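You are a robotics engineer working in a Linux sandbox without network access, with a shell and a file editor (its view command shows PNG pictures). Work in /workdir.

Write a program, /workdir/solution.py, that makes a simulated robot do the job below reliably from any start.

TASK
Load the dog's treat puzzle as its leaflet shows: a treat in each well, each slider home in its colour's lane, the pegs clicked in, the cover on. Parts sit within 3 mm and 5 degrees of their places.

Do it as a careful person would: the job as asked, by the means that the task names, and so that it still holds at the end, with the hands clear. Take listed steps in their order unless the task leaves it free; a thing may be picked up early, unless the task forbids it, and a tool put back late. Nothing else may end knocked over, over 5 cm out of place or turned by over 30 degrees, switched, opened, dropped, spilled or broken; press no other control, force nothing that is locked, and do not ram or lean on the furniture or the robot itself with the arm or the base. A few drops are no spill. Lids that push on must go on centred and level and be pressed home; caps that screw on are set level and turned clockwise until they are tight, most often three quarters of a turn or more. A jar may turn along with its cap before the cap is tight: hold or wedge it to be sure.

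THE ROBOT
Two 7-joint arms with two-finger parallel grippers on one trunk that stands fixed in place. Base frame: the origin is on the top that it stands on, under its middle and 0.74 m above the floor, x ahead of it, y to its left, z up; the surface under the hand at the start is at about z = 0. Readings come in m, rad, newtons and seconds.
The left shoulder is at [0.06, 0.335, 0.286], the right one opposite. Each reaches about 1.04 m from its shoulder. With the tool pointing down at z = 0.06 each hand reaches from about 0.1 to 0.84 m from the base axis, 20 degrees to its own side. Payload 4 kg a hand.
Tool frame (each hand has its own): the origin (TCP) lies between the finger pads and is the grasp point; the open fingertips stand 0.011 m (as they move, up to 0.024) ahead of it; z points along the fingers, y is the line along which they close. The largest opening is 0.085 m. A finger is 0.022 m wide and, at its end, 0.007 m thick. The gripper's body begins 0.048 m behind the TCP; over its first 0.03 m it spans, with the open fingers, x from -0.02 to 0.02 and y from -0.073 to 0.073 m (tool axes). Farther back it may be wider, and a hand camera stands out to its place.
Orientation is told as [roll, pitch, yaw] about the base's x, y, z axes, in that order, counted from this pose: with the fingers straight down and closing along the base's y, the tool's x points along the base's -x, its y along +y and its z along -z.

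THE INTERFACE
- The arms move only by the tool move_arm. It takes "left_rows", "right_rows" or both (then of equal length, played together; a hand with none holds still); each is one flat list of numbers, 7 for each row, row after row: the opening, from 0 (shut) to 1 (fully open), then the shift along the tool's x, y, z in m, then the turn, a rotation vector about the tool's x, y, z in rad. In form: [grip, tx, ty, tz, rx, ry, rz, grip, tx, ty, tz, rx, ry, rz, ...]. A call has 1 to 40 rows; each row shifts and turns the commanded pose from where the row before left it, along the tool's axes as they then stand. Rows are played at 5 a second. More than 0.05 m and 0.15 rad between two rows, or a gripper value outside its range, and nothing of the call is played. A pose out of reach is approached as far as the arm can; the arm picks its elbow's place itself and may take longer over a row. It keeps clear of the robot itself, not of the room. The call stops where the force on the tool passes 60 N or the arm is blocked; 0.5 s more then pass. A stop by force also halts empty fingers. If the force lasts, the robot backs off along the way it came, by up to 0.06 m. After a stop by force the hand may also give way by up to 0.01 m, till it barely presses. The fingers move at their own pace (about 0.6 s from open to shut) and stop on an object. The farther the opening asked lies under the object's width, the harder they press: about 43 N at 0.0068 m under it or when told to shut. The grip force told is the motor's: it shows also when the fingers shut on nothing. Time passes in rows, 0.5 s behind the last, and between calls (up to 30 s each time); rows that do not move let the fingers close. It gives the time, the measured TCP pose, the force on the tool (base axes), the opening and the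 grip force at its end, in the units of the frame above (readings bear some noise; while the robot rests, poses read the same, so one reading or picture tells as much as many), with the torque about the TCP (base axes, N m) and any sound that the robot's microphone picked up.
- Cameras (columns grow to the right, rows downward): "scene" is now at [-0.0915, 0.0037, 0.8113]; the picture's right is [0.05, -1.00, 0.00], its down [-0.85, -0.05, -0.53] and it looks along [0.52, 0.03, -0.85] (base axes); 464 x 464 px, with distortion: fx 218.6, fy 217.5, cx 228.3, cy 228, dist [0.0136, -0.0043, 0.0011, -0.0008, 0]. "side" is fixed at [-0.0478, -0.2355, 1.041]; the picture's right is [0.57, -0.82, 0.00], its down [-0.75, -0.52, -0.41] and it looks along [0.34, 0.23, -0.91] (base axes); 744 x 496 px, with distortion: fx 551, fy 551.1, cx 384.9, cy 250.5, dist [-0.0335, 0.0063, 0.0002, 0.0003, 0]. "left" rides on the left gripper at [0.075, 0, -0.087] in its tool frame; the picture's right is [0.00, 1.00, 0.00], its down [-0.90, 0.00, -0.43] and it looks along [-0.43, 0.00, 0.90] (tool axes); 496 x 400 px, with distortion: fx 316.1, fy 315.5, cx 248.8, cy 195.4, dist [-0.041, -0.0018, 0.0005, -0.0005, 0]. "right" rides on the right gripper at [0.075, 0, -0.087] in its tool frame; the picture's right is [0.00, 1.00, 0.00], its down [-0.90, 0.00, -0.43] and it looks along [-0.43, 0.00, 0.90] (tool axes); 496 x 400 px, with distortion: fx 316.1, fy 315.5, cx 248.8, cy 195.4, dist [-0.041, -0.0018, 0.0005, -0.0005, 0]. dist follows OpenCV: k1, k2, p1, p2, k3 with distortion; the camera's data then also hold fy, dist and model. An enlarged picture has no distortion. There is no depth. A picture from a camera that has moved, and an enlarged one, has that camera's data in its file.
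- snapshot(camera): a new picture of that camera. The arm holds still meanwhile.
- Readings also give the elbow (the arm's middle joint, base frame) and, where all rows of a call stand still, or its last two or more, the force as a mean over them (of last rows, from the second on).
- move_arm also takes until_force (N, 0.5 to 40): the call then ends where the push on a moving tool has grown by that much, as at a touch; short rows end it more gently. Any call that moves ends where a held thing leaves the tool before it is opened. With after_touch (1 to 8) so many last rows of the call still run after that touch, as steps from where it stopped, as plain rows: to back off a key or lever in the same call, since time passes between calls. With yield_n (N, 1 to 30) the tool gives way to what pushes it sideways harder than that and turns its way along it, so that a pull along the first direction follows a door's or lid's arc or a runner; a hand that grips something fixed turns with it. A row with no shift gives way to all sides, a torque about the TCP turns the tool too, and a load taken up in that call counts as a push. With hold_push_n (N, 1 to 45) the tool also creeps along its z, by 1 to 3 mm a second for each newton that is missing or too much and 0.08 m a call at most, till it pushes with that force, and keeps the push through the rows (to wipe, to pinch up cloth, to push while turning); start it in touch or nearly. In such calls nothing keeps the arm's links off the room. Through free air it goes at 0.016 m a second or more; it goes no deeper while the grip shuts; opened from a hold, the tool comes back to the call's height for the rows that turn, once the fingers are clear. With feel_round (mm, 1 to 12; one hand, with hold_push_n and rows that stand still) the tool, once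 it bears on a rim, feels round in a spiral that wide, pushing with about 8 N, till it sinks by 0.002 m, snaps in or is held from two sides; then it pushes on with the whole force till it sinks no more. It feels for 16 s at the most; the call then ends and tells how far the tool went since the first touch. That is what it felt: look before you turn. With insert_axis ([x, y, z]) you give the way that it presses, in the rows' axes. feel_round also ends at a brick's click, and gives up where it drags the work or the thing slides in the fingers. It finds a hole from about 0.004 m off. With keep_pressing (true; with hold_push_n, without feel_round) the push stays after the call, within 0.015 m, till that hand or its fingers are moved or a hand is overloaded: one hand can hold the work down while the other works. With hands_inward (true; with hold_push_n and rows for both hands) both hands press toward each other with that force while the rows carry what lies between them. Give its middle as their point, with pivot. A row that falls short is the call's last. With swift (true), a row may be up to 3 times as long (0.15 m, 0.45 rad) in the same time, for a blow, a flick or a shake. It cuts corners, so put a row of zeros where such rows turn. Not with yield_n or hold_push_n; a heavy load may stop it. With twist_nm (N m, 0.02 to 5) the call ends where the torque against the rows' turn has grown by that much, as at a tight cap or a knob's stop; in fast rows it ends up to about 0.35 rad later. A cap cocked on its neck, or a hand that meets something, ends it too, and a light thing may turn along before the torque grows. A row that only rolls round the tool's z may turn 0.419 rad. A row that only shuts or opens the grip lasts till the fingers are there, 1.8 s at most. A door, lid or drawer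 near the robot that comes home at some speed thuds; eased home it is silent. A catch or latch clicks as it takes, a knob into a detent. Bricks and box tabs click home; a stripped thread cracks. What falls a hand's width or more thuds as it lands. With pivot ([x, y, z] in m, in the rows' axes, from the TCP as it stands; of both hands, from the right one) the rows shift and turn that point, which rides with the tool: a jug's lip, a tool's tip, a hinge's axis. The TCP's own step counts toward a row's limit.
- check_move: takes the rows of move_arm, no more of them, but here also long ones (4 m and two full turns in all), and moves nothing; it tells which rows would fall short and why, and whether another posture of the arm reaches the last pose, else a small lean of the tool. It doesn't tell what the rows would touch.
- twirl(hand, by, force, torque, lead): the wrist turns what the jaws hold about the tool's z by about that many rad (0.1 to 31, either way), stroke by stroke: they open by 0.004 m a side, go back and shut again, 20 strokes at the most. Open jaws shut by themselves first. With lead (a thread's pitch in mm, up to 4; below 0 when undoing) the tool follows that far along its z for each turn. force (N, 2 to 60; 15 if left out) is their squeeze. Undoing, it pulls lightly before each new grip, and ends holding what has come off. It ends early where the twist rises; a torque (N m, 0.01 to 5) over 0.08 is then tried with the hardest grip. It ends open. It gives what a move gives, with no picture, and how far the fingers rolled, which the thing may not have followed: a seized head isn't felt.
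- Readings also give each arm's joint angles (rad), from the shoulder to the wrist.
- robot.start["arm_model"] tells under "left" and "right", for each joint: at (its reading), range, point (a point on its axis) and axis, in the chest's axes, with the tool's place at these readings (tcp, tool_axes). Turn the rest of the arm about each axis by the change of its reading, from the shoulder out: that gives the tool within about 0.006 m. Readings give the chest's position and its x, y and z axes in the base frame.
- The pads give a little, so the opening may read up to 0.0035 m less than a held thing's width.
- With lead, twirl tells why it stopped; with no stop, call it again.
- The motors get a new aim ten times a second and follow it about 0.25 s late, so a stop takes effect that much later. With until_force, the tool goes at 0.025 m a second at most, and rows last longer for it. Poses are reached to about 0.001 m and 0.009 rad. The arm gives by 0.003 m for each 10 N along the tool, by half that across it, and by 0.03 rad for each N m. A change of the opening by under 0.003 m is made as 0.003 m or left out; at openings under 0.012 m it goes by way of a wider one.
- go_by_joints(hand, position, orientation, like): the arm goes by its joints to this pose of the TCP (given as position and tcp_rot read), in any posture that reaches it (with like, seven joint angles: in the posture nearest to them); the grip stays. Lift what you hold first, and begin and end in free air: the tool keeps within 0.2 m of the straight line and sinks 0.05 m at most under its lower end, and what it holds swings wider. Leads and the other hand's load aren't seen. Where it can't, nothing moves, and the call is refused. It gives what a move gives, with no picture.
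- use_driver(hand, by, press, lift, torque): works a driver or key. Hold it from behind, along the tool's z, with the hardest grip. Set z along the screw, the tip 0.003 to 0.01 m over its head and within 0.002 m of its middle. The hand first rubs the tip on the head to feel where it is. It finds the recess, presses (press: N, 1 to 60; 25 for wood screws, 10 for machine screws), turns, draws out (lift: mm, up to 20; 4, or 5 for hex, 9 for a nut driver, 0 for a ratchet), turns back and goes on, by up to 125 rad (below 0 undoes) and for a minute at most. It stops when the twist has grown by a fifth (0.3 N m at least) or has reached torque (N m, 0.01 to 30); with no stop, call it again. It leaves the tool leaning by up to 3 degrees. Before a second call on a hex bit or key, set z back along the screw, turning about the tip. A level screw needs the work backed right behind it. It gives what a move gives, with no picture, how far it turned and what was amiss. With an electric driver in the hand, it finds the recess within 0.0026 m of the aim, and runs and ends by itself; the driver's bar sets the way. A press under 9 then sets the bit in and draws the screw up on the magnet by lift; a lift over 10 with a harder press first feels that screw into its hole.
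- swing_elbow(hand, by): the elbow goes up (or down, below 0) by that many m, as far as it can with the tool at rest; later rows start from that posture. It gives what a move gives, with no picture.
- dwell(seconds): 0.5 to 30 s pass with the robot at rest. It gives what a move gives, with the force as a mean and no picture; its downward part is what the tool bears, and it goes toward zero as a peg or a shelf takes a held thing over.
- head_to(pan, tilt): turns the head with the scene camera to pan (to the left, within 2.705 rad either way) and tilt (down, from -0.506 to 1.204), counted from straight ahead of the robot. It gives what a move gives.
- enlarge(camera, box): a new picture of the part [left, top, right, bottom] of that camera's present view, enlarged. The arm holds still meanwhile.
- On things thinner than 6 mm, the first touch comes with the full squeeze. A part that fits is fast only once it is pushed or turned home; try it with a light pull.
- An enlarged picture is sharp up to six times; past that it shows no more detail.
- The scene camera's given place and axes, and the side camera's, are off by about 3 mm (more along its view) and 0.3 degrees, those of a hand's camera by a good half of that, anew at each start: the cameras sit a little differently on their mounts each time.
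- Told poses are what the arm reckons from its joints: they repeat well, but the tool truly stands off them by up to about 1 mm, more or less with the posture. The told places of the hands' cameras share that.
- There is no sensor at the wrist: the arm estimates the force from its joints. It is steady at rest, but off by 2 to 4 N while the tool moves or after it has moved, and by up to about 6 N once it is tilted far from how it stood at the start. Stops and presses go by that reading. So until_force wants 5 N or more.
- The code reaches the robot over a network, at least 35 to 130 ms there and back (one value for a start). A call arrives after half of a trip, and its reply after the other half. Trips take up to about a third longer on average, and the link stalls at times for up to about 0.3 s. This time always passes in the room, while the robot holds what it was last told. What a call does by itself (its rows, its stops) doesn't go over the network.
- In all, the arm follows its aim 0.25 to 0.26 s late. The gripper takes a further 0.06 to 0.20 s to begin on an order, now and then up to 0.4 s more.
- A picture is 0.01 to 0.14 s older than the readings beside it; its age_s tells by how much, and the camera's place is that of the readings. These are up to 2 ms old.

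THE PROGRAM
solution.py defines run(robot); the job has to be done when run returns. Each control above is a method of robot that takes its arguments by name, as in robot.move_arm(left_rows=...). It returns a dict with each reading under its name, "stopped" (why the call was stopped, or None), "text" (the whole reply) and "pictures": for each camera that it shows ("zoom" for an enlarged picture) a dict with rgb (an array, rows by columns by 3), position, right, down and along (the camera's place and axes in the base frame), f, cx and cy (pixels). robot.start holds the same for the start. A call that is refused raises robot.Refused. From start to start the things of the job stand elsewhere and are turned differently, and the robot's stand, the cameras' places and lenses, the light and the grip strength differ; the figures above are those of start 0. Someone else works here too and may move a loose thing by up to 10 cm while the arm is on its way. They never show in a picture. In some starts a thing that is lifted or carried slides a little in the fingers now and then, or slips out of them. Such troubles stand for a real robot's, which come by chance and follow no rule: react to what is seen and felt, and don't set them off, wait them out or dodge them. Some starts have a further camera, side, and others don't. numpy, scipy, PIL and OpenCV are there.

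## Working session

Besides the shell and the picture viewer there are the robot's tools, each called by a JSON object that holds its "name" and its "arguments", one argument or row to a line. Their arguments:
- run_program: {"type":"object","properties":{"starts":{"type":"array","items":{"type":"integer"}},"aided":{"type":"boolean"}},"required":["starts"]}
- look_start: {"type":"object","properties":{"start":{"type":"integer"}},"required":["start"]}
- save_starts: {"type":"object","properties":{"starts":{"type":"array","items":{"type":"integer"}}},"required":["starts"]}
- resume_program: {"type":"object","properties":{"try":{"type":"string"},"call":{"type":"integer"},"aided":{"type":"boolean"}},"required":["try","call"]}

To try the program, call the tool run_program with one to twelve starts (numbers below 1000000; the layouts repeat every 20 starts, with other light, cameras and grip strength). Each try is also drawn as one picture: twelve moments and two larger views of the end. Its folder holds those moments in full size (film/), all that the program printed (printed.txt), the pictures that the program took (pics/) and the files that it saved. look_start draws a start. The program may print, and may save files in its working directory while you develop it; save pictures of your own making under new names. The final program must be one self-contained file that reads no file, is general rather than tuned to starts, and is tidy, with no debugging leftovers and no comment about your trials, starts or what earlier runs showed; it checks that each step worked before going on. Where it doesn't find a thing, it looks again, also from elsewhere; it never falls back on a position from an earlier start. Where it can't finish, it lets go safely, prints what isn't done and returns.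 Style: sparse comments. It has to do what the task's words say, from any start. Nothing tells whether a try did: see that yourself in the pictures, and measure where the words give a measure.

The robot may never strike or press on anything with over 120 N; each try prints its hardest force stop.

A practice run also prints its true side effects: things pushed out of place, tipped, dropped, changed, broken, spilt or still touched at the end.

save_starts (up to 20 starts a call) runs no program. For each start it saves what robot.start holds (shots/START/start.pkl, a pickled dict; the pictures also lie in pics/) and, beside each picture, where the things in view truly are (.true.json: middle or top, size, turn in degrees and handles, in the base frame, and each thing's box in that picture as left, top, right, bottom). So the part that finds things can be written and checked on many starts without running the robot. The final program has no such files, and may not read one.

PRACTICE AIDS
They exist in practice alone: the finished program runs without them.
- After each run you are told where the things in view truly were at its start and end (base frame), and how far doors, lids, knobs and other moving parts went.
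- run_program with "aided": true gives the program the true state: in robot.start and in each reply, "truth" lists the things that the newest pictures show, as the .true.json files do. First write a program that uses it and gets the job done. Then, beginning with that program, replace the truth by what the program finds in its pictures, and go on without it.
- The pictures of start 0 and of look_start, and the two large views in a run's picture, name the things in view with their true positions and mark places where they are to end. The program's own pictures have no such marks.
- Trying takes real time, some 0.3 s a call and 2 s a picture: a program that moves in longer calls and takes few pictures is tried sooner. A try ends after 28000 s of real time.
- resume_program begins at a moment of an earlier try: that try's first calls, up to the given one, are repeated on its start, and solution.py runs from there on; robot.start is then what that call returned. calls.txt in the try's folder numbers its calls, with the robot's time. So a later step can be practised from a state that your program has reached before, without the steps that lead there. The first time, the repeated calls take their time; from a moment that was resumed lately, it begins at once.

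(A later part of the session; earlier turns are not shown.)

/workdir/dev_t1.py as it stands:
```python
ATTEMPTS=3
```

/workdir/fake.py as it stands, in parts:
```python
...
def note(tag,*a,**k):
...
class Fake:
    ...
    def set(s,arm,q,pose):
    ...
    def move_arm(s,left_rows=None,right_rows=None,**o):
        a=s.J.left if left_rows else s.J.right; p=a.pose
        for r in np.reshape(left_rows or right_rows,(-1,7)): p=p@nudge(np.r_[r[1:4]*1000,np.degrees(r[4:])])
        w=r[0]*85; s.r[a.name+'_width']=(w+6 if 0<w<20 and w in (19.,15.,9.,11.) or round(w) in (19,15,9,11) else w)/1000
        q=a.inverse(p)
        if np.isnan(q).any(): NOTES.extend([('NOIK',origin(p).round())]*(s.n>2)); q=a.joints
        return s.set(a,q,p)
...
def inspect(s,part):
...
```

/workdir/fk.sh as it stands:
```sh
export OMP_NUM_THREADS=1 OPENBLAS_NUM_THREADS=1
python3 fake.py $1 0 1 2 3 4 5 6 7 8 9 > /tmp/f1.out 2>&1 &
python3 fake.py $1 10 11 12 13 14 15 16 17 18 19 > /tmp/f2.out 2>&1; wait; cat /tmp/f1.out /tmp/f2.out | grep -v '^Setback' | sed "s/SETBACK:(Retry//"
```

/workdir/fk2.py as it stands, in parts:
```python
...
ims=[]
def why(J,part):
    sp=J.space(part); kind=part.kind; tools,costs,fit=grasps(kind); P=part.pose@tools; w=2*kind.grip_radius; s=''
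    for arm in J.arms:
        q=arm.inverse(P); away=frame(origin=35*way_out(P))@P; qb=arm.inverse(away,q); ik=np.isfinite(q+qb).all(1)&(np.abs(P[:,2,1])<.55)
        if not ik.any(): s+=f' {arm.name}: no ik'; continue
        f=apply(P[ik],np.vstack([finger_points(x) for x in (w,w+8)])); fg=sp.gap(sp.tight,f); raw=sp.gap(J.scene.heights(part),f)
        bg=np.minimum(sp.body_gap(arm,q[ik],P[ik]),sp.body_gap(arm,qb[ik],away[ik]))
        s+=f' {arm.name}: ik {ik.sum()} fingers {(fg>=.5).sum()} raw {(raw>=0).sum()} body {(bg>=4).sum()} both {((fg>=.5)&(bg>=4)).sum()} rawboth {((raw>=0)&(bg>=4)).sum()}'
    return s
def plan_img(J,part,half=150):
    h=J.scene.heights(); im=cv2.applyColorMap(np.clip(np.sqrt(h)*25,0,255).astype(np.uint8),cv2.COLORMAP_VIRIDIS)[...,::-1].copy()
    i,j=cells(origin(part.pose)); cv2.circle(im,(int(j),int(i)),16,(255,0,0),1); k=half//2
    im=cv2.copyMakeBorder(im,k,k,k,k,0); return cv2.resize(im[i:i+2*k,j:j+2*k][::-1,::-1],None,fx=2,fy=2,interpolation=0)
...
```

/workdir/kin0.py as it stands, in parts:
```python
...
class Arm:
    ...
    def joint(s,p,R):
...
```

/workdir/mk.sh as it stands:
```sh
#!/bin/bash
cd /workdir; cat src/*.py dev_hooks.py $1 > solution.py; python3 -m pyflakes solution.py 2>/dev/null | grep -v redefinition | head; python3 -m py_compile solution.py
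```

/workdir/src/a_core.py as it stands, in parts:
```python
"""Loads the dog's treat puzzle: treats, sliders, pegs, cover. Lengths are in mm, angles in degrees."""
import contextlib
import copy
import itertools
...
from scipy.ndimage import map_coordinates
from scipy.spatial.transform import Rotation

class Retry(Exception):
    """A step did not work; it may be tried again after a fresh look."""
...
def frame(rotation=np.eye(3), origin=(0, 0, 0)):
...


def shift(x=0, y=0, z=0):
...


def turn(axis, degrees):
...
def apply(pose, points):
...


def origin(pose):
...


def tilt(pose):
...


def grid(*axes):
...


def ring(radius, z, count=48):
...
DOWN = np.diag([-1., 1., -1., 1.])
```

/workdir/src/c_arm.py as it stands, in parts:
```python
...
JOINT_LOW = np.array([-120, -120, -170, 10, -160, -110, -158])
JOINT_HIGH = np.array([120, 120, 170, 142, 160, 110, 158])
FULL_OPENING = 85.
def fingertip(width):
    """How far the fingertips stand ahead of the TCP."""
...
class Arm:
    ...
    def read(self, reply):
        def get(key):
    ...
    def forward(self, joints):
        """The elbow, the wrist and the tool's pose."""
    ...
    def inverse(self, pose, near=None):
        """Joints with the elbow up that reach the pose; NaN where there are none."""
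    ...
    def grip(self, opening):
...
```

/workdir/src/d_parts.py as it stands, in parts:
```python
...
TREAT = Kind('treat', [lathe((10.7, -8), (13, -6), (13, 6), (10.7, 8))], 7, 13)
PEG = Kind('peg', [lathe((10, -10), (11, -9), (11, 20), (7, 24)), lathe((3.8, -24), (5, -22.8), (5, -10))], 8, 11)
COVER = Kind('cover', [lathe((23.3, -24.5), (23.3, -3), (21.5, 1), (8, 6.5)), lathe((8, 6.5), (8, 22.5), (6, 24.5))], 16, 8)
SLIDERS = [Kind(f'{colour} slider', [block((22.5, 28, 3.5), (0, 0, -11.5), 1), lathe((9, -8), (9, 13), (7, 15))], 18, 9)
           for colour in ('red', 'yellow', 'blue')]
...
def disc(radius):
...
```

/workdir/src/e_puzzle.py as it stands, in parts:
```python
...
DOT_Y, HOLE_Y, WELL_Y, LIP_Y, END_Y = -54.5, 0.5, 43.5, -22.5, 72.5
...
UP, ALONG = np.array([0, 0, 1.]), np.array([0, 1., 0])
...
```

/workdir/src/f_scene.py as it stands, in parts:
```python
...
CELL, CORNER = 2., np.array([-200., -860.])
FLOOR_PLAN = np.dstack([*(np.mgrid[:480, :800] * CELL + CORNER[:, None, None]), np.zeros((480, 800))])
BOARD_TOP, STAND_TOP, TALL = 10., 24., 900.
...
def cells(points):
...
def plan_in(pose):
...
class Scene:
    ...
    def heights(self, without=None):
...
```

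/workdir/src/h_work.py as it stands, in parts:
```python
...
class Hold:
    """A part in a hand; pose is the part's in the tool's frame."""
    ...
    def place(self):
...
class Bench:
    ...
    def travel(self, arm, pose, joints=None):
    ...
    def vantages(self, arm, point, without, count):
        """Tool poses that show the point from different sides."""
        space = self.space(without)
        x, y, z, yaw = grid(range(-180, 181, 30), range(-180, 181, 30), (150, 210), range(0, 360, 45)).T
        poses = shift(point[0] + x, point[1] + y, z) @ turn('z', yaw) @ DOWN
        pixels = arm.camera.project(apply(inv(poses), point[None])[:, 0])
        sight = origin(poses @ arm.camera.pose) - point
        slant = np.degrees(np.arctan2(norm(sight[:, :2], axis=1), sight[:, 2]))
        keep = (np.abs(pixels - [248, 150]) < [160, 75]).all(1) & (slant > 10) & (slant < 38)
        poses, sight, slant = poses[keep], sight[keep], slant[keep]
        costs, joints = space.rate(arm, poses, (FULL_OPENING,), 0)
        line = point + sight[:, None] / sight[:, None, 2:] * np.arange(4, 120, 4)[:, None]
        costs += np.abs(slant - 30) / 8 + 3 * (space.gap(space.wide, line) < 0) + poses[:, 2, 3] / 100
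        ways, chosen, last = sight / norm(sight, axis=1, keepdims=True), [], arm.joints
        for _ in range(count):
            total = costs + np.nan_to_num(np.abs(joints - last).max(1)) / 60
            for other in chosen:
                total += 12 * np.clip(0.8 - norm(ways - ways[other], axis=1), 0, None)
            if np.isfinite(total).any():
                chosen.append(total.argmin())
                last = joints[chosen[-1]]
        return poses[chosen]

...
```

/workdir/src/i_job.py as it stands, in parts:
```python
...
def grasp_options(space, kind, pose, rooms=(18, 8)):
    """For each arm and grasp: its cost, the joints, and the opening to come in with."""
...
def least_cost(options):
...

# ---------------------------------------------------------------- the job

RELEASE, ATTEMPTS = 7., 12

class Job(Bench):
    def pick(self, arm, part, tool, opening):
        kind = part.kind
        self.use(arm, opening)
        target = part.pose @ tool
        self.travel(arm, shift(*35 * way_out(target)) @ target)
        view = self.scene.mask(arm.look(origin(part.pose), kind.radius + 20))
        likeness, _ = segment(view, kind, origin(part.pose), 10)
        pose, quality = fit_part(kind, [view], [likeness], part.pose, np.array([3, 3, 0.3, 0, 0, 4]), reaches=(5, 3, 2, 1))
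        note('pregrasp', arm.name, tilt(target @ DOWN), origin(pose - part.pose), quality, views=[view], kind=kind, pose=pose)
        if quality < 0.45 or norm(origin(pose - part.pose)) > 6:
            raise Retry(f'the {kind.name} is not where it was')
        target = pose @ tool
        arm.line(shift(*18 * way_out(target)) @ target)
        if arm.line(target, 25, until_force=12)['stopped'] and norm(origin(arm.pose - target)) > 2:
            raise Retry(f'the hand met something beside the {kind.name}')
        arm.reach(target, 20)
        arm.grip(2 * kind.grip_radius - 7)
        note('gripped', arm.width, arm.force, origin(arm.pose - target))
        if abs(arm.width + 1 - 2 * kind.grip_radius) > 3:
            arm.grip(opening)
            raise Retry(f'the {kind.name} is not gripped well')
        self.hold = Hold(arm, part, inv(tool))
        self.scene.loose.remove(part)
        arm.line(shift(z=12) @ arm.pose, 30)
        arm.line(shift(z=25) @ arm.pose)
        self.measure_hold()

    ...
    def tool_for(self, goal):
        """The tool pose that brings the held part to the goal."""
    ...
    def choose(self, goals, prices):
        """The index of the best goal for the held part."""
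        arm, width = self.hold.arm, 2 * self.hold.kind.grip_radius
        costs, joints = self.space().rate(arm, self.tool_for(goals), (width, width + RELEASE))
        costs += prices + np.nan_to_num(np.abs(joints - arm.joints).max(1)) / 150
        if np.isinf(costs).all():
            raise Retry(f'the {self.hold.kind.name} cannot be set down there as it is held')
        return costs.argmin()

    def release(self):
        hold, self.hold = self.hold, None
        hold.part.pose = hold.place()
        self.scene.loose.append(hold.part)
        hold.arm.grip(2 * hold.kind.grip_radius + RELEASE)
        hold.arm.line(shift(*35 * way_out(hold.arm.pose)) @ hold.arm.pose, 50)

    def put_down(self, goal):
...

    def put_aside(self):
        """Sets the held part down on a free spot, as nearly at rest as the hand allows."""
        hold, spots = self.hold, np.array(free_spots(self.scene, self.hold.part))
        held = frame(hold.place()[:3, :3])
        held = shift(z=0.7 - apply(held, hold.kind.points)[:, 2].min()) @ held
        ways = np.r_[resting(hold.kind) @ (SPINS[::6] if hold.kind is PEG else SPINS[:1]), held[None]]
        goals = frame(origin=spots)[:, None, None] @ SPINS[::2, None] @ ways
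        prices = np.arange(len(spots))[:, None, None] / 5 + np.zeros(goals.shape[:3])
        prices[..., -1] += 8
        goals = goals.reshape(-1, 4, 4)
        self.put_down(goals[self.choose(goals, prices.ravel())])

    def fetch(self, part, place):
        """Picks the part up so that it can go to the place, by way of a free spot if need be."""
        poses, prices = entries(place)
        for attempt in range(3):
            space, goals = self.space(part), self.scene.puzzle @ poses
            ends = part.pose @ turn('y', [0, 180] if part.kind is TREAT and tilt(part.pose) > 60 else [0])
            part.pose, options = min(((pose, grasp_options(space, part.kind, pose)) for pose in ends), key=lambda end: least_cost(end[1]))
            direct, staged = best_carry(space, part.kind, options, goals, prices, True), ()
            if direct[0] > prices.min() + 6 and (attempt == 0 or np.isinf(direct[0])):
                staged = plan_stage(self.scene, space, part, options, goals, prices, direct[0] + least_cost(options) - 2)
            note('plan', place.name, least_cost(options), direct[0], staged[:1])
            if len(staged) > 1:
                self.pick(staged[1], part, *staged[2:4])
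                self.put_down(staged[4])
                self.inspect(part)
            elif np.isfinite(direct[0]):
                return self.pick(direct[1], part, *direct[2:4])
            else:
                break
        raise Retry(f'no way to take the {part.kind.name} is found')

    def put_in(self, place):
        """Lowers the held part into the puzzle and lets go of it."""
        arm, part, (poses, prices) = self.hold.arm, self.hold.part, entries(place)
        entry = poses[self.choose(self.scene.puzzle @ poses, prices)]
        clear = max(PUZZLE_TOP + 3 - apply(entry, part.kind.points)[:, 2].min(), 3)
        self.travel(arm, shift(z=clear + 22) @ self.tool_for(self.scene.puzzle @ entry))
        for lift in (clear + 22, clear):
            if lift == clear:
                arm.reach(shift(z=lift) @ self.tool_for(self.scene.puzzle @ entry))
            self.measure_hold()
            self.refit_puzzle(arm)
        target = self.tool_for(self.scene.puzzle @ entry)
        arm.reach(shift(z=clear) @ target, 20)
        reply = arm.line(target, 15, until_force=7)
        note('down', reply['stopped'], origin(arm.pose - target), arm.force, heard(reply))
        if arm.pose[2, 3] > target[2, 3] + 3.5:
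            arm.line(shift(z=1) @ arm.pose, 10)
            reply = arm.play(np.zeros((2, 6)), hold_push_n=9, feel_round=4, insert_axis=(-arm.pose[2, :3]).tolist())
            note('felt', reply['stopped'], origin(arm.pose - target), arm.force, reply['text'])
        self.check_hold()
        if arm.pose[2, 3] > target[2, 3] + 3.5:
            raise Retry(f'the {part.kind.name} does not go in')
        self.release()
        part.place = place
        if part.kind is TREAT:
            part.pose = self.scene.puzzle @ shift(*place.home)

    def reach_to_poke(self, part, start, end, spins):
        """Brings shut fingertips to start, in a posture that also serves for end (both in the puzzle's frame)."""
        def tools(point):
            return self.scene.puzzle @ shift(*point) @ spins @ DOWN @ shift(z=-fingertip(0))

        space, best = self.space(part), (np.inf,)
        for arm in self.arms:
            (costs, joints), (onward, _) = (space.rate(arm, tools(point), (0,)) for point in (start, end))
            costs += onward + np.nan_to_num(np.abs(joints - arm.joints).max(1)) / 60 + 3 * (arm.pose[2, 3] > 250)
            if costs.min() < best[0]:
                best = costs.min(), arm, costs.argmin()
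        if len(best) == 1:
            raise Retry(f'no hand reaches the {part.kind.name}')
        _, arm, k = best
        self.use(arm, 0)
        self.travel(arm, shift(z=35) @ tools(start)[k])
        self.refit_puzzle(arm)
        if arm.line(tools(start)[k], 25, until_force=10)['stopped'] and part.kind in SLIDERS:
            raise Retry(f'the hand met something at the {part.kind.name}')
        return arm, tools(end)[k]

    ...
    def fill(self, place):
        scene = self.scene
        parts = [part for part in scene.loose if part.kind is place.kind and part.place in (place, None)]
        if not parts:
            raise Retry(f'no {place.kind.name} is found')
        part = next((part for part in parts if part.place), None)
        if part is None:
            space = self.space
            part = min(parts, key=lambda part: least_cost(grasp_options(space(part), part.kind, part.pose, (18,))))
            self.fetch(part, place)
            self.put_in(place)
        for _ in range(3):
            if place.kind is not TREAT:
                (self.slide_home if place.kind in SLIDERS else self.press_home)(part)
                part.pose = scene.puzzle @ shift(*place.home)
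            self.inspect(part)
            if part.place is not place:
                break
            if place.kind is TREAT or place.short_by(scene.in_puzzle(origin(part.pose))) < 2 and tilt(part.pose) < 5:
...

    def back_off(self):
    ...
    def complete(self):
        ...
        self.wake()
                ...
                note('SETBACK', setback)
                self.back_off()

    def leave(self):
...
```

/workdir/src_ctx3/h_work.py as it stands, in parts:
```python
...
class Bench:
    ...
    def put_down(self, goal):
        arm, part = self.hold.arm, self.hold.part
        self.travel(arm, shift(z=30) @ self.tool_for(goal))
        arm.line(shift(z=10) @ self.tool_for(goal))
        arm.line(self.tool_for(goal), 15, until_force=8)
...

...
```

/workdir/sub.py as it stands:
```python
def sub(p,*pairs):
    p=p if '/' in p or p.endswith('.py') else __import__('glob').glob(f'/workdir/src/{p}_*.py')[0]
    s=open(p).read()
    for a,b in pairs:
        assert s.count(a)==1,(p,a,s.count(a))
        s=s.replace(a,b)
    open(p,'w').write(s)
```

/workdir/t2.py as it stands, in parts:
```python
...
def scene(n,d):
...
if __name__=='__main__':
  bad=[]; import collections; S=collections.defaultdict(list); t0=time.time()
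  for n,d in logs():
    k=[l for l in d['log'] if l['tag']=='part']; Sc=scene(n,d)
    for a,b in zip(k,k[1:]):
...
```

View /workdir/pics/m1.png

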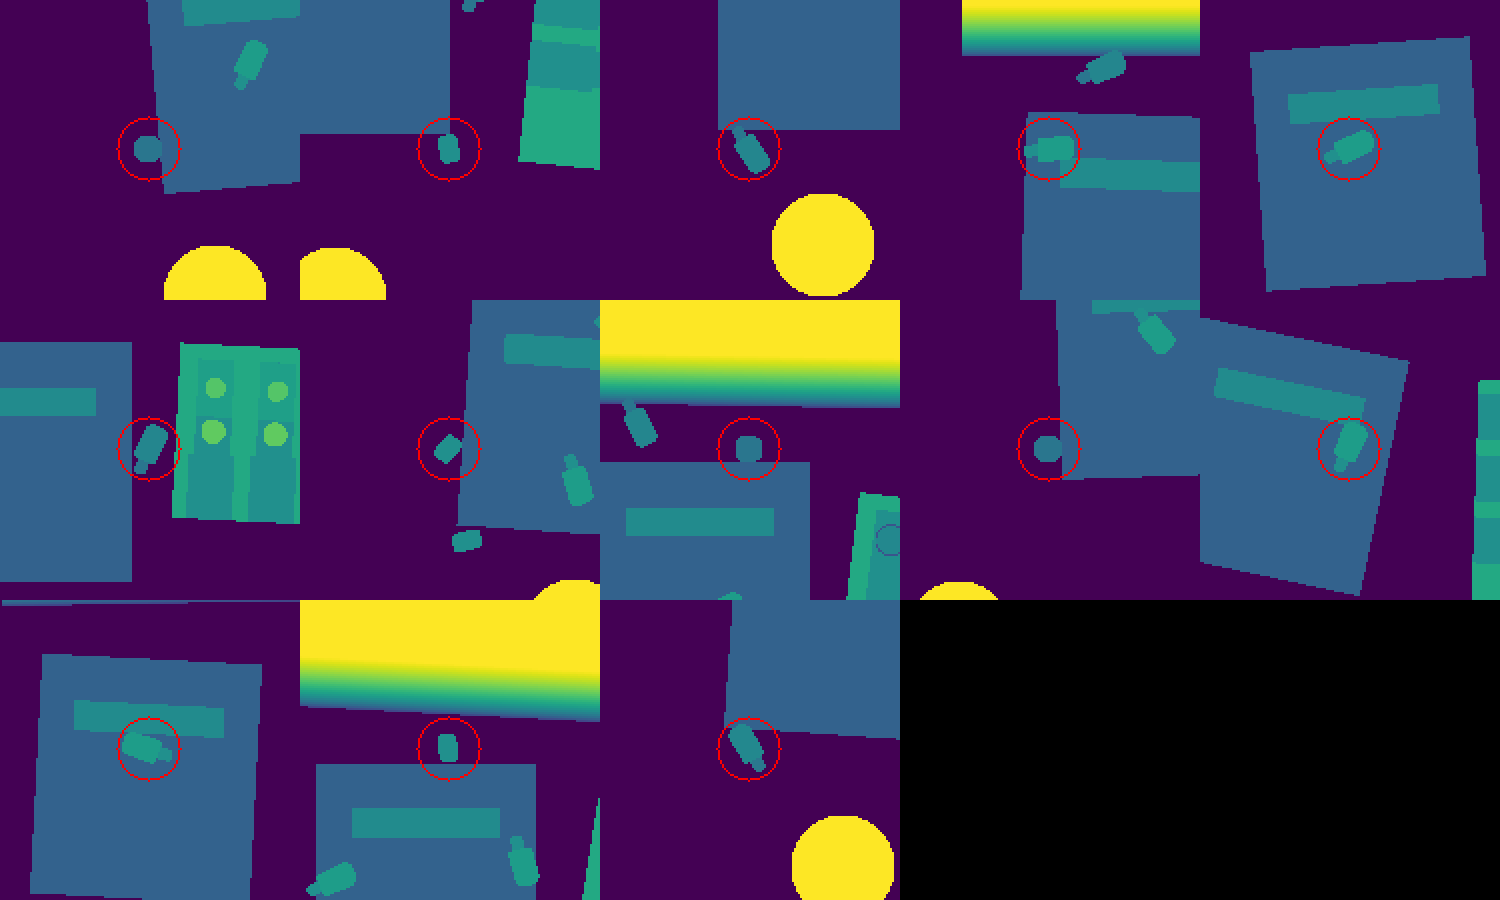

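```bash
cd /workdir && cat > src/g_plan.py <<'EOF'


# ---------------------------------------------------------------- keeping clear

FINGER_POINTS = np.r_[grid((-11, -4, 4, 11), (0, 7), (0,)), grid((-11, 0, 11), (0, 12), (-7, -15, -24, -33)),
                      grid((-15, 0, 15), (10, 30), (-46,))]
BODY_POINTS = np.r_[grid((-20, 20), range(-40, 41, 20), (-48,)), grid((-20, 20), (-70, -55, 55, 70), (-65, -90)),
                    grid((-52, -35), (-25, 0, 25), (-80, -100, -122)), grid((64, 81, 98), (-14, 14), (-82, -99, -116)),
                    grid((50, 80), (-46, 0, 46), (-135, -170)), ring(38, -100, 10),
                    np.vstack([ring(48, z, 10) for z in (-150, -200, -255, -310)])]
JOINT_POINTS = 54 * np.r_[ring(1, 0, 8), ring(0.7, -0.7, 6), [[0, 0, -1]]]


def finger_points(width):
    one = FINGER_POINTS + origin(shift(0, width / 2, fingertip(width)))[..., None, :]
    return np.concatenate([one, one * [1, -1, 1]], -2)


def park_pose(arm, scene):
    return shift(330, scene.wall - 105 if arm.side > 0 else -470, 330) @ turn('z', 90 * arm.side) @ DOWN


def way_out(poses):
    """The direction nearest to up that keeps a part between the pads."""
    closing = poses[..., :3, 1]
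    way = UP - closing * closing[..., 2:]
    return way / (norm(way, axis=-1, keepdims=True) + 1e-9)


class Space:
    """What an arm may not touch: the scene, grown by margins, and the other arm."""

    def __init__(self, scene, arms, without=None):
        self.bare = scene.heights(without).astype(np.float32)
        self.tight, self.roomy, self.wide = (cv2.dilate(self.bare, disc(margin / CELL)) for margin in (2, 6, 10))
        self.parks = {arm: park_pose(arm, scene) for arm in arms}

    @staticmethod
    def gap(heights, points):
        return (points[..., 2] - heights[cells(points)]).min(-1)

    def body_gap(self, arm, joints, poses):
        elbow, wrist, _ = arm.forward(joints)
        links = [joint[:, None] + JOINT_POINTS for joint in (elbow, (elbow + wrist) / 2, wrist)]
        points = np.concatenate([apply(poses, BODY_POINTS)] + links, 1)
        other = next(origin(pose) for key, pose in self.parks.items() if key is not arm)
        crowded = (arm.side * (points[..., 1] - other[1]) < 125) & (points[..., 2] > other[2] - 50)
        return np.where(crowded.any(-1), -1, self.gap(self.wide, points))

    def finger_cost(self, poses, width, room):
        """The cost of being near things, for fingers that come in with so much room and close to that width."""
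        points = np.concatenate([apply(poses, finger_points(width + extra)) for extra in {0, room}], 1)
        points = np.concatenate([points + step * way_out(poses)[:, None] for step in (0, 12)], 1)
        return np.select([self.gap(heights, points) >= 0.5 for heights in (self.roomy, self.tight, self.bare)], [0, 2, 7], np.inf)

    def arm_cost(self, arm, poses, costs, back=35):
        """Adds the cost of holding each tool pose and of leaving it by that much; also gives the joints."""
        total, joints = np.full(len(poses), np.inf), np.zeros((len(poses), 7))
        ok = np.flatnonzero(np.isfinite(costs))
        away = frame(origin=back * way_out(poses[ok])) @ poses[ok]
        q = arm.inverse(poses[ok])
        backed = arm.inverse(away, q)
        reached = np.abs(q - backed).max(1) < 40
        ok, q, away, backed = ok[reached], q[reached], away[reached], backed[reached]
        body = np.minimum(self.body_gap(arm, q, poses[ok]), self.body_gap(arm, backed, away))
        strain = np.clip(np.abs(q[:, 3:]) - [134, 120, 95, 125], 0, None).sum(1) / 15
        total[ok], joints[ok] = np.where(body >= 4, costs[ok] + strain + np.clip(20 - body, 0, None) / 10, np.inf), q
        return total, joints

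    def rate(self, arm, poses, width, room=0, back=35):
        return self.arm_cost(arm, poses, self.finger_cost(poses, width, room), back)

    def clearance(self, arm, joints, load):
        poses = arm.forward(joints)[2]
        tips = apply(poses, np.r_[finger_points(arm.width), load])
        return np.minimum(self.body_gap(arm, joints, poses), self.gap(self.roomy, tips)), origin(poses)

    def passable(self, arm, start, end, load):
        steps = int(np.abs(end - start).max() / 1.5) + 3
        gaps, path = self.clearance(arm, np.linspace(start, end, steps), load)
        away = np.min([norm(path - path[k], axis=1) for k in (0, -1)], 0)
        direct = norm(path - np.linspace(path[0], path[-1], steps), axis=1).max() < 170
        direct &= path[:, 2].min() > min(path[0, 2], path[-1, 2]) - 40
        return direct and (gaps >= np.minimum(min(gaps[0], gaps[-1], 4) - 3 + 0.15 * away, 15)).all()

    def route(self, arm, goal, load):
        """Joint waypoints to the goal: the shortest free path through raised and scattered stops."""
        start, random = arm.joints * [1, 1, 0, 1, 1, 1, 1], np.random.default_rng(0)
        stops = [start + (goal - start) * random.random((150, 7)) + random.uniform(-1, 1, (150, 7)) * [15, 15, 0, 20, 15, 20, 15]
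                 - [0, 10, 0, 0, 0, 0, 0]]
        for joints in (start, goal):
            pose = arm.forward(joints)[2]
            stops.append(arm.inverse(shift(z=np.array([30, 70, 130, 200])) @ pose, joints))
            stops.append(arm.inverse(pose @ shift(z=np.array([-50, -110])), joints))
        stops = np.vstack(stops)
        stops = stops[((stops > JOINT_LOW) & (stops < JOINT_HIGH) & (np.abs(stops[:, 5:6]) > 8)).all(1)]
        nodes = np.vstack([arm.joints, goal, stops[self.clearance(arm, stops, load)[0] > 15]])
        lengths, free = 15 + norm(nodes[:, None] - nodes, axis=-1), set()
        for _ in range(800):
            onward, path = dijkstra(lengths, indices=1, return_predecessors=True)[1], [0]
            while path[-1] not in (1, -9999):
                path.append(onward[path[-1]])
            if path[-1] != 1:
                break
            for leg in zip(path, path[1:]):
                if leg not in free and not self.passable(arm, *nodes[list(leg)], load):
                    lengths[leg] = lengths[leg[::-1]] = np.inf
                    break
                free.add(leg)
            else:
                return list(nodes[path[1:]])
        raise Retry(f'the {arm.name} arm has no free way')


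# ---------------------------------------------------------------- choosing grasps

SPINS = turn('z', np.arange(0, 360, 15))
RELEASE = 7.


class Grip:
    """A way to hold a part: the tool's pose in its frame, and whether it can be put into the puzzle so."""

    def __init__(self, tips, width, cost, final=False, slants=(0,)):
        self.tool, self.width, self.cost, self.final = tips @ shift(z=-fingertip(width)), width, cost, final
        self.slants = np.array(slants)


def grips(kind):
    """Lean is about the closing axis; side shifts the pads across the part; sink is how low the tips' corner goes."""
    def corner(lean):
        return 11 * abs(np.sin(np.radians(lean)))

    def across(lean, height, side=0, depth=0):
        return shift(z=height) @ turn('y', lean) @ DOWN @ shift(side, 0, depth)

    def from_side(lean, height, sink):
        return across(lean, height, depth=(sink - corner(lean - 90)) / corner(lean) * 11)

    def lengthwise(width, sinks, cost):
        return [Grip(turn('x', 90) @ turn('z', flip) @ DOWN @ shift(side, 0, sink), width, cost + abs(side) / 4)
                for flip, side, sink in grid((0, 180), (0, 5, -5), sinks)]

    if kind is PEG:
        found = [Grip(across(lean, 4), 22, abs(abs(lean) - 42) / 10 + 2 * (lean > 0), True) for lean in (-36, -42, -48, 36, 42, 48)]
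        found += [Grip(across(lean, 5), 22, 0.5, True) for lean in (0, 18, -18)]
        found += [Grip(from_side(sign * lean, height, sink), 22, abs(lean - 90) / 20 + abs(height - 8) / 3 + (8.5 - sink) / 1.5)
                  for sign, lean, height, sink in grid((1, -1), (42, 54, 66, 78, 90, 102, 114, 126, 138), (0, 8, 16), (8.5, 5.5, 2.5))
                  if sink > 5 or abs(lean - 90) < 15]
        return found + lengthwise(48, (8, 4), 4)
    if kind is TREAT:
        found = [Grip(across(lean, max(sink, corner(lean) - 6.5), side), 26, abs(lean) / 7 + (sink + 2.5) / 1.5 + abs(side) / 2,
                      abs(lean) <= 24 and not side, (0, 8, -8, 15, -15) if abs(lean) <= 24 else (0,))
                 for lean, sink, side in grid(range(-48, 49, 12), (-2.5, 0.5, 2.7), (0, 4, -4))]
        found += [Grip(from_side(sign * lean, 0, sink), 26, 4 + (9 - sink) / 2)
                  for sign, lean, sink in grid((1, -1), range(54, 127, 12), (9, 5, 2.4))]
        return found + lengthwise(16, (6, 1), 6)
    spins = range(0, 360, 15) if kind in SLIDERS else (90,)
    return [Grip(turn('z', spin) @ across(lean, (9.5 if kind is COVER else -0.5) + 0.8 * corner(lean)), 2 * kind.grip_radius,
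                 abs(lean) / 7 + 3 * abs(np.cos(np.radians(spin))), abs(lean) <= 24)
            for spin, lean in grid(spins, range(-48, 49, 12))]


GRIPS = {kind: grips(kind) for kind in (TREAT, PEG, COVER, *SLIDERS)}
Grasp = collections.namedtuple('Grasp', 'cost arm grip tool opening joints')


def find_grasps(space, kind, pose, finals=False, doubt=0.):
    """The best way for each arm to take the part with each grip, cheapest first; doubt scatters the costs."""
    grips = [grip for grip in GRIPS[kind] if grip.final or not finals]
    ends = turn('y', [0, 180] if kind is TREAT and tilt(pose) > 40 else [0])
    spins = (ends[:, None] @ (SPINS[:1] if kind in SLIDERS else SPINS)).reshape(-1, 1, 4, 4)
    tools = [(spins @ turn('x', grip.slants) @ grip.tool).reshape(-1, 4, 4) for grip in grips]
    index = np.repeat(np.arange(len(grips)), list(map(len, tools)))
    costs = np.concatenate([np.tile(grip.cost + np.abs(grip.slants) / 4, len(spins)) for grip in grips])
    tools = np.concatenate(tools)
    poses = pose @ tools
    keep = (np.abs(poses[:, 2, 1]) < 0.55) & (poses[:, 2, 2] < -0.5)
    tools, poses, index, costs = tools[keep], poses[keep], index[keep], costs[keep]
    widths, rooms = np.array([grip.width for grip in grips])[index], (18, 8)
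    table = np.array([space.finger_cost(poses, widths, room) + 2 * k for k, room in enumerate(rooms)])
    costs = costs + table.min(0) + 3 * np.abs(poses[:, 2, 1]) + doubt * np.random.default_rng().random(len(costs))
    found = {}
    for arm in space.parks:
        total, joints = space.arm_cost(arm, poses, costs)
        for k in np.argsort(total)[:np.isfinite(total).sum()]:
            if (arm, index[k]) not in found:
                found[arm, index[k]] = Grasp(total[k], arm, grips[index[k]], tools[k], widths[k] + rooms[table[:, k].argmin()], joints[k])
    return sorted(found.values(), key=lambda grasp: grasp.cost)


def best_carry(space, grasps, goals, limit=np.inf):
    """The cheapest grasp with a goal; goals gives poses and prices for a part's pose in the tool's frame."""
    best = limit, None, None
    for grasp in grasps[:30]:
        poses, prices = goals(inv(grasp.grip.tool))
        if len(poses) and grasp.cost + prices.min() < best[0]:
            costs, joints = space.rate(grasp.arm, poses @ grasp.grip.tool, grasp.grip.width, RELEASE)
            costs += grasp.cost + prices + np.abs(joints - grasp.joints).max(1) / 150
            if costs.min() < best[0]:
                best = costs.min(), grasp, poses[costs.argmin()]
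    return best


def entries(place, puzzle):
    """The poses at which a part may be let go of over its place, and their prices."""
    lifts, prices = {TREAT: ((15, 20, 26.5, 29.5), (0, 0.3, 3, 4)), PEG: ((6, 8), (0, 1))}.get(place.kind, ((0,), (0,)))
    x, y, z = place.home
    y, spins = (DOT_Y, SPINS[::12]) if place.kind in SLIDERS else (y, SPINS)
    return (puzzle @ shift(x, y, z + np.array(lifts))[:, None] @ spins).reshape(-1, 4, 4), np.repeat(prices, len(spins))


def set_downs(kind, held):
    """The poses over the origin at which a part so held may be let go of, and their prices."""
    poses = frame((SPINS[::2, None] @ turn('y', np.arange(-54, 55, 6)) @ DOWN @ held)[..., :3, :3].reshape(-1, 3, 3))
    lean, on_side = tilt(poses), np.abs(tilt(poses) - 90)
    if kind is PEG:
        prices = np.where(on_side < 10, on_side / 3, np.inf)
    elif kind is TREAT:
        prices = np.select([on_side > 47, on_side < 4], [(90 - on_side) / 10, 9], np.inf)
    else:
        prices = np.where(lean < 25, lean / 5, np.inf)
    poses, prices = poses[np.isfinite(prices)], prices[np.isfinite(prices)]
    return shift(z=0.7 - apply(poses, kind.points)[..., 2].min(-1)) @ poses, prices


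def free_spots(scene, part):
    """Level places with room around them, the handiest first."""
    height, radius = scene.heights(part).astype(np.float32), part.kind.radius
    level = cv2.dilate(height, disc((radius + 6) / CELL)) == cv2.erode(height, disc((radius + 6) / CELL))
    roomy = cv2.dilate(height, disc((radius + 24) / CELL)) <= np.minimum(height + 10, BOARD_TOP)
    x, y = plan_in(np.eye(4))
    good = (level & roomy & (x > 140) & (x < 460) & (y > scene.wall - 1100))[::8, ::8]
    points = (FLOOR_PLAN + height[..., None] * UP)[::8, ::8][good]
    spots = []
    for point in points[np.argsort(norm(points - origin(part.pose), axis=1) + norm(points - origin(scene.puzzle), axis=1))]:
        if all(norm(point - other) > 35 for other in spots):
            spots.append(point)
    return spots[:20]


def plan_stage(scene, space, part, grasps, entry, limit):
    """A carry to a free spot from which the part is easy to put in."""
    kind, best = part.kind, (limit, None, None)
    rests = SPINS[::2] @ turn('y', 90) if kind is PEG else SPINS[:1]
    rests = shift(z=-apply(rests[0], kind.points)[:, 2].min()) @ rests

    def goals(held):
        poses, prices = set_downs(kind, held)
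        return shift(*spot) @ poses, prices + onward[(poses[:, :3, 2] @ rests[:, :3, 2].T).argmax(1)]

    for spot in free_spots(scene, part):
        onward = np.array([best_carry(space, find_grasps(space, kind, shift(*spot) @ rest, True), lambda _: entry)[0] for rest in rests])
        best = min(best, best_carry(space, grasps, goals, best[0]), key=lambda carry: carry[0])
        if best[0] < grasps[0].cost + 5:
            break
    return best
EOF
python3 - <<'EOF'
from sub import sub
s=open('src/i_job.py').read()
s='\n\n'+s[s.index('# ---------------------------------------------------------------- the job'):]
i,j=s.index('    def put_aside(self):'),s.index('    def put_in(self, place):')
s=s[:i]+'''    def put_aside(self):
        poses, prices = set_downs(self.hold.kind, self.hold.pose)
        spots = np.reshape(free_spots(self.scene, self.hold.part), (-1, 1, 3))
        self.put_down(self.choose((frame(origin=spots) @ poses).reshape(-1, 4, 4), (np.arange(len(spots))[:, None] / 5 + prices).ravel()))

    def grasps(self, part):
        return find_grasps(self.space(part), part.kind, part.pose, doubt=min(self.setbacks, 3))

    def fetch(self, part, place):
        """Picks the part up so that it can go to the place, by way of a free spot if need be."""
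        for attempt in range(4):
            space, grasps, entry = self.space(part), self.grasps(part), entries(place, self.scene.puzzle)
            cost, direct, _ = best_carry(space, [grasp for grasp in grasps if grasp.grip.final], lambda _: entry)
            staged, c2 = None, 0
            if grasps and cost > grasps[0].cost + 4 and (attempt == 0 or direct is None):
                c2, staged, stage = plan_stage(self.scene, space, part, grasps, entry, cost - 1)
            note('plan', place.name, grasps[0].cost if grasps else np.inf, cost, [c2] * bool(staged))
            if staged:
                self.pick(part, staged)
                self.put_down(stage)
                self.inspect(part)
            elif direct:
                return self.pick(part, direct)
            elif not self.make_room(part):
                break
        raise Retry(f'no way to take the {part.kind.name} is found')

    def make_room(self, part):
        """Moves a close neighbour to a free spot."""
        for other in sorted(self.scene.loose, key=lambda other: norm(origin(other.pose - part.pose)))[1:]:
            if norm(origin(other.pose - part.pose)) < 90 and self.grasps(other):
                self.pick(other, self.grasps(other)[0])
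                self.put_aside()
                self.inspect(other)
                self.inspect(part)
                return True
        return False

'''+s[j:]
open('src/i_job.py','w').write(s)
sub('i',("RELEASE, ATTEMPTS = 7., 12","ATTEMPTS = 12"),
("""    def pick(self, arm, part, tool, opening):
        kind = part.kind
""","""    setbacks = 0

    def pick(self, part, grasp):
        kind, (_, arm, grip, tool, opening, joints) = part.kind, grasp
"""),
("self.travel(arm, shift(*35 * way_out(target)) @ target)","self.travel(arm, shift(*35 * way_out(target)) @ target, joints)"),
("arm.grip(2 * kind.grip_radius - 7)","arm.grip(grip.width - 7)"),
("abs(arm.width + 1 - 2 * kind.grip_radius) > 3","abs(arm.width + 1 - grip.width) > 3"),
("Hold(arm, part, inv(tool))","Hold(arm, part, inv(grip.tool))"),
('''        """The index of the best goal for the held part."""
        arm, width = self.hold.arm, 2 * self.hold.kind.grip_radius
        costs, joints = self.space().rate(arm, self.tool_for(goals), (width, width + RELEASE))
        costs += prices + np.nan_to_num(np.abs(joints - arm.joints).max(1)) / 150
''','''        """The best of the goals for the held part."""
        arm = self.hold.arm
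        costs, joints = self.space().rate(arm, self.tool_for(goals), self.hold.width + 1, RELEASE)
        costs += prices + np.abs(joints - arm.joints).max(1) / 150
'''),
("        return costs.argmin()\n","        return goals[costs.argmin()]\n"),
("hold.arm.grip(2 * hold.kind.grip_radius + RELEASE)","hold.arm.grip(hold.width + 1 + RELEASE)"),
("""        arm, part, (poses, prices) = self.hold.arm, self.hold.part, entries(place)
        entry = poses[self.choose(self.scene.puzzle @ poses, prices)]
""","""        arm, part = self.hold.arm, self.hold.part
        entry = inv(self.scene.puzzle) @ self.choose(*entries(place, self.scene.puzzle))
"""),
("space.rate(arm, tools(point), (0,))","space.rate(arm, tools(point), 0)"),
("np.nan_to_num(np.abs(joints - arm.joints).max(1)) / 60 + 3","np.abs(joints - arm.joints).max(1) / 60 + 3"),
("""            space = self.space
            part = min(parts, key=lambda part: least_cost(grasp_options(space(part), part.kind, part.pose, (18,))))
""","""            part = min(parts, key=lambda part: min((grasp.cost for grasp in self.grasps(part)), default=np.inf))
"""),
("                self.back_off()\n","                self.setbacks += 1\n                self.back_off()\n"))
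sub('h',("space.rate(arm, poses, (FULL_OPENING,), 0)","space.rate(arm, poses, FULL_OPENING, back=0)"),
("np.nan_to_num(np.abs(joints - last).max(1)) / 60","np.abs(joints - last).max(1) / 60"),
("& (slant > 10) & (slant < 38)","& (slant > 10) & (slant < 38) & (poses[:, 0, 3] > 100)"))
sub('a',("import contextlib\n","import collections\nimport contextlib\n"),("from scipy.spatial","from scipy.sparse.csgraph import dijkstra\nfrom scipy.spatial"))
sub('fake.py',("(w+6 if 0<w<20 and w in (19.,15.,9.,11.) or round(w) in (19,15,9,11) else w)","(w+6 if round(w,3) in (19,15,9,11,41) else w)"))
EOF
bash fk.sh 0
```

```text
0 11 11 calls 353 deg 9344 cpu 19 t5 t7 tinf/11 t3 t11 r3 y1 b7 pinf/4 p3 p2 pinf/6 p3 c1
1 11 11 calls 359 deg 8735 cpu 17 t3 t3 t8/6 t2 t7 r1 yinf/9 y3 b3 p1 pinf/6 p1 pinf/7 p1 c1
2 11 11 calls 311 deg 7593 cpu 17 t3 t3 t3 t6 r1 y2 b3 p4 pinf/4 p3 p5 c0
3 11 11 calls 364 deg 9404 cpu 17 t3 t3 t6 tinf/11 t3 r0 y2 b1 pinf/3 p1 pinf/5 p1 pinf/7 p1 c0
4 11 11 calls 325 deg 8039 cpu 15 t3 t5 t5 t6 r0 y0 b0 p2 pinf/11 p4 pinf/9 p1 c0
5 11 11 calls 324 deg 8671 cpu 15 t3 t3 t3 t7 r0 y3 b1 p1 pinf/2 p1 pinf/4 p1 c3
6 11 11 calls 341 deg 9091 cpu 16 t3 t3 t5 t6 r3 y1 b0 pinf/9 p1 pinf/14 p1 pinf/18 p1 c1
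7 11 11 calls 354 deg 9201 cpu 17 t3 t2 t5 t6 r0 y1 b0 pinf/3 p1 pinf/5 p1 pinf/5 p1 c0
8 11 9 calls 283 deg 7496 cpu 15 t3 t2 t3 t9 r1 y0 b4 pinf/1 p1 pinf/3 p1 pinf ('no way to take the peg is found'),)
9 10 9 calls 258 deg 7666 cpu 12 t3 t3 t3 t7 r0 y6 b2 pinf/3 p3 p1 ('no peg is found'),)
10 11 9 calls 334 deg 8755 cpu 18 t5/3 t3 t2 t3 tinf/9 t3 rinf/1 r0 y3 b6 pinf/2 p1 pinf/6 p1 pinf ('no way to take the peg is found'),)
11 11 11 calls 388 deg 11236 cpu 20 t3 t4 tinf/12 t3 tinf/13 t4 r1 y0 b0 pinf/2 p1 pinf/5 p1 pinf/6 p1 c2
12 11 11 calls 319 deg 9105 cpu 16 t3 t5 t6 t9 r7 y2 b0 p2 p1 pinf/7 p3 c0
13 11 11 calls 338 deg 7852 cpu 17 t3 t2 t3 t12/10 t3 r4 y0 b1 pinf/1 p1 p2 pinf/15 p1 c0
14 11 11 calls 330 deg 8541 cpu 16 t3 t3 t6 t10 r0 y4 b2 p1 pinf/6 p1 pinf/8 p1 c2
15 11 11 calls 341 deg 8302 cpu 16 t3 t3 t2 t10/7 t3 r1 y1 b3 p1 pinf/3 p1 pinf/4 p1 c0
16 11 11 calls 347 deg 9125 cpu 17 t3 t3 t7 t11/8 t3 r2 y0 b1 pinf/1 p1 p1 pinf/4 p1 c0
17 11 11 calls 365 deg 9228 cpu 17 t3 t5 t5 t10/8 t3 r4 y3 binf/7 b1 p1 pinf/5 p1 pinf/17 p2 c3
18 11 11 calls 330 deg 8177 cpu 18 t3 t2 t5 tinf/13 t3 r1 y5 b0 p13/2 p1 p3 p1 c0
19 11 11 calls 343 deg 8731 cpu 15 t3 t3 t5 t6 r1 y0 b0 pinf/2 p1 pinf/6 p1 pinf/10 p1 c1
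```

```bash
cd /workdir && python3 - <<'EOF'
s=open('fk2.py').read()
i,j=s.index('def why'),s.index('def plan_img')
s=s[:i]+'''def why(J,part):
    g=J.grasps(part); return len(g), g and round(g[0].cost), 'axis',part.pose[:3,2].round(2), 'spots',len(free_spots(J.scene,part))
'''+s[j:]
open('fk2.py','w').write(s)
EOF
export OMP_NUM_THREADS=1 OPENBLAS_NUM_THREADS=1; bash fk.sh 1 | grep -v ' 11 11 '; bash fk.sh 2 | grep -v ' 11 11 '
```

```text
9 10 9 calls 274 deg 8053 cpu 13 t3 t3 t3 t7 r0 y6 b2 pinf/2 p1 p5/2 p2 ('no peg is found'),)
19 11 9 calls 276 deg 7858 cpu 15 t3 t3 t5 t6 r1 y0 b0 pinf/2 p1 pinf/6 p1 pinf ('no way to take the peg is found'),)
5 11 9 calls 275 deg 8083 cpu 14 t3 t3 t3 t9 r0 y6 b3 pinf/1 p1 pinf/3 p1 pinf ('no way to take the peg is found'),)
8 11 9 calls 264 deg 6997 cpu 14 t3 t2 t3 t9 r5 y0 b4 pinf/4 p2 p4 pinf ('no way to take the peg is found'),)
9 10 9 calls 236 deg 7018 cpu 11 t3 t3 t3 t8 r0 y5 b2 p1 p1 ('no peg is found'),)
10 11 9 calls 318 deg 8583 cpu 17 t5/3 t3 t3 t3 tinf/9 t3 rinf/1 r0 y3 b6 p1 pinf/2 p1 pinf ('no way to take the peg is found'),)
```

```bash
cd /workdir && export OMP_NUM_THREADS=1 OPENBLAS_NUM_THREADS=1; python3 fk2.py 0 8 10; cp pics/m1.png pics/a.png; python3 fk2.py 1 19; cp pics/m1.png pics/b.png; python3 fk2.py 2 5 8 10; python3 -c "
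from PIL import Image
o=Image.new('RGB',(1800,300)); x=0
for f,n in (('a',2),('b',1),('m1',3)): o.paste(Image.open(f'pics/{f}.png').crop((0,0,300*n,300)),(x,0)); x+=300*n
o.save('pics/m1.png')"; ./mk.sh dev_t1.py
```

```text
8 peg [307. 148.  11.] 90 (0, [], 'axis', array([ 0.92, -0.4 ,  0.  ]), 'spots', 20)
10 peg [441. 129.  11.] 90 (0, [], 'axis', array([0.31, 0.95, 0.  ]), 'spots', 20)
19 peg [178. 424.  11.] 90 (0, [], 'axis', array([0.83, 0.56, 0.  ]), 'spots', 20)
5 peg [454. 317.  21.] 90 (0, [], 'axis', array([-0.55, -0.84,  0.  ]), 'spots', 20)
8 peg [307. 148.  11.] 90 (0, [], 'axis', array([ 0.7 , -0.71,  0.  ]), 'spots', 20)
10 peg [441. 129.  12.] 90 (0, [], 'axis', array([-0.61, -0.79,  0.  ]), 'spots', 20)
```

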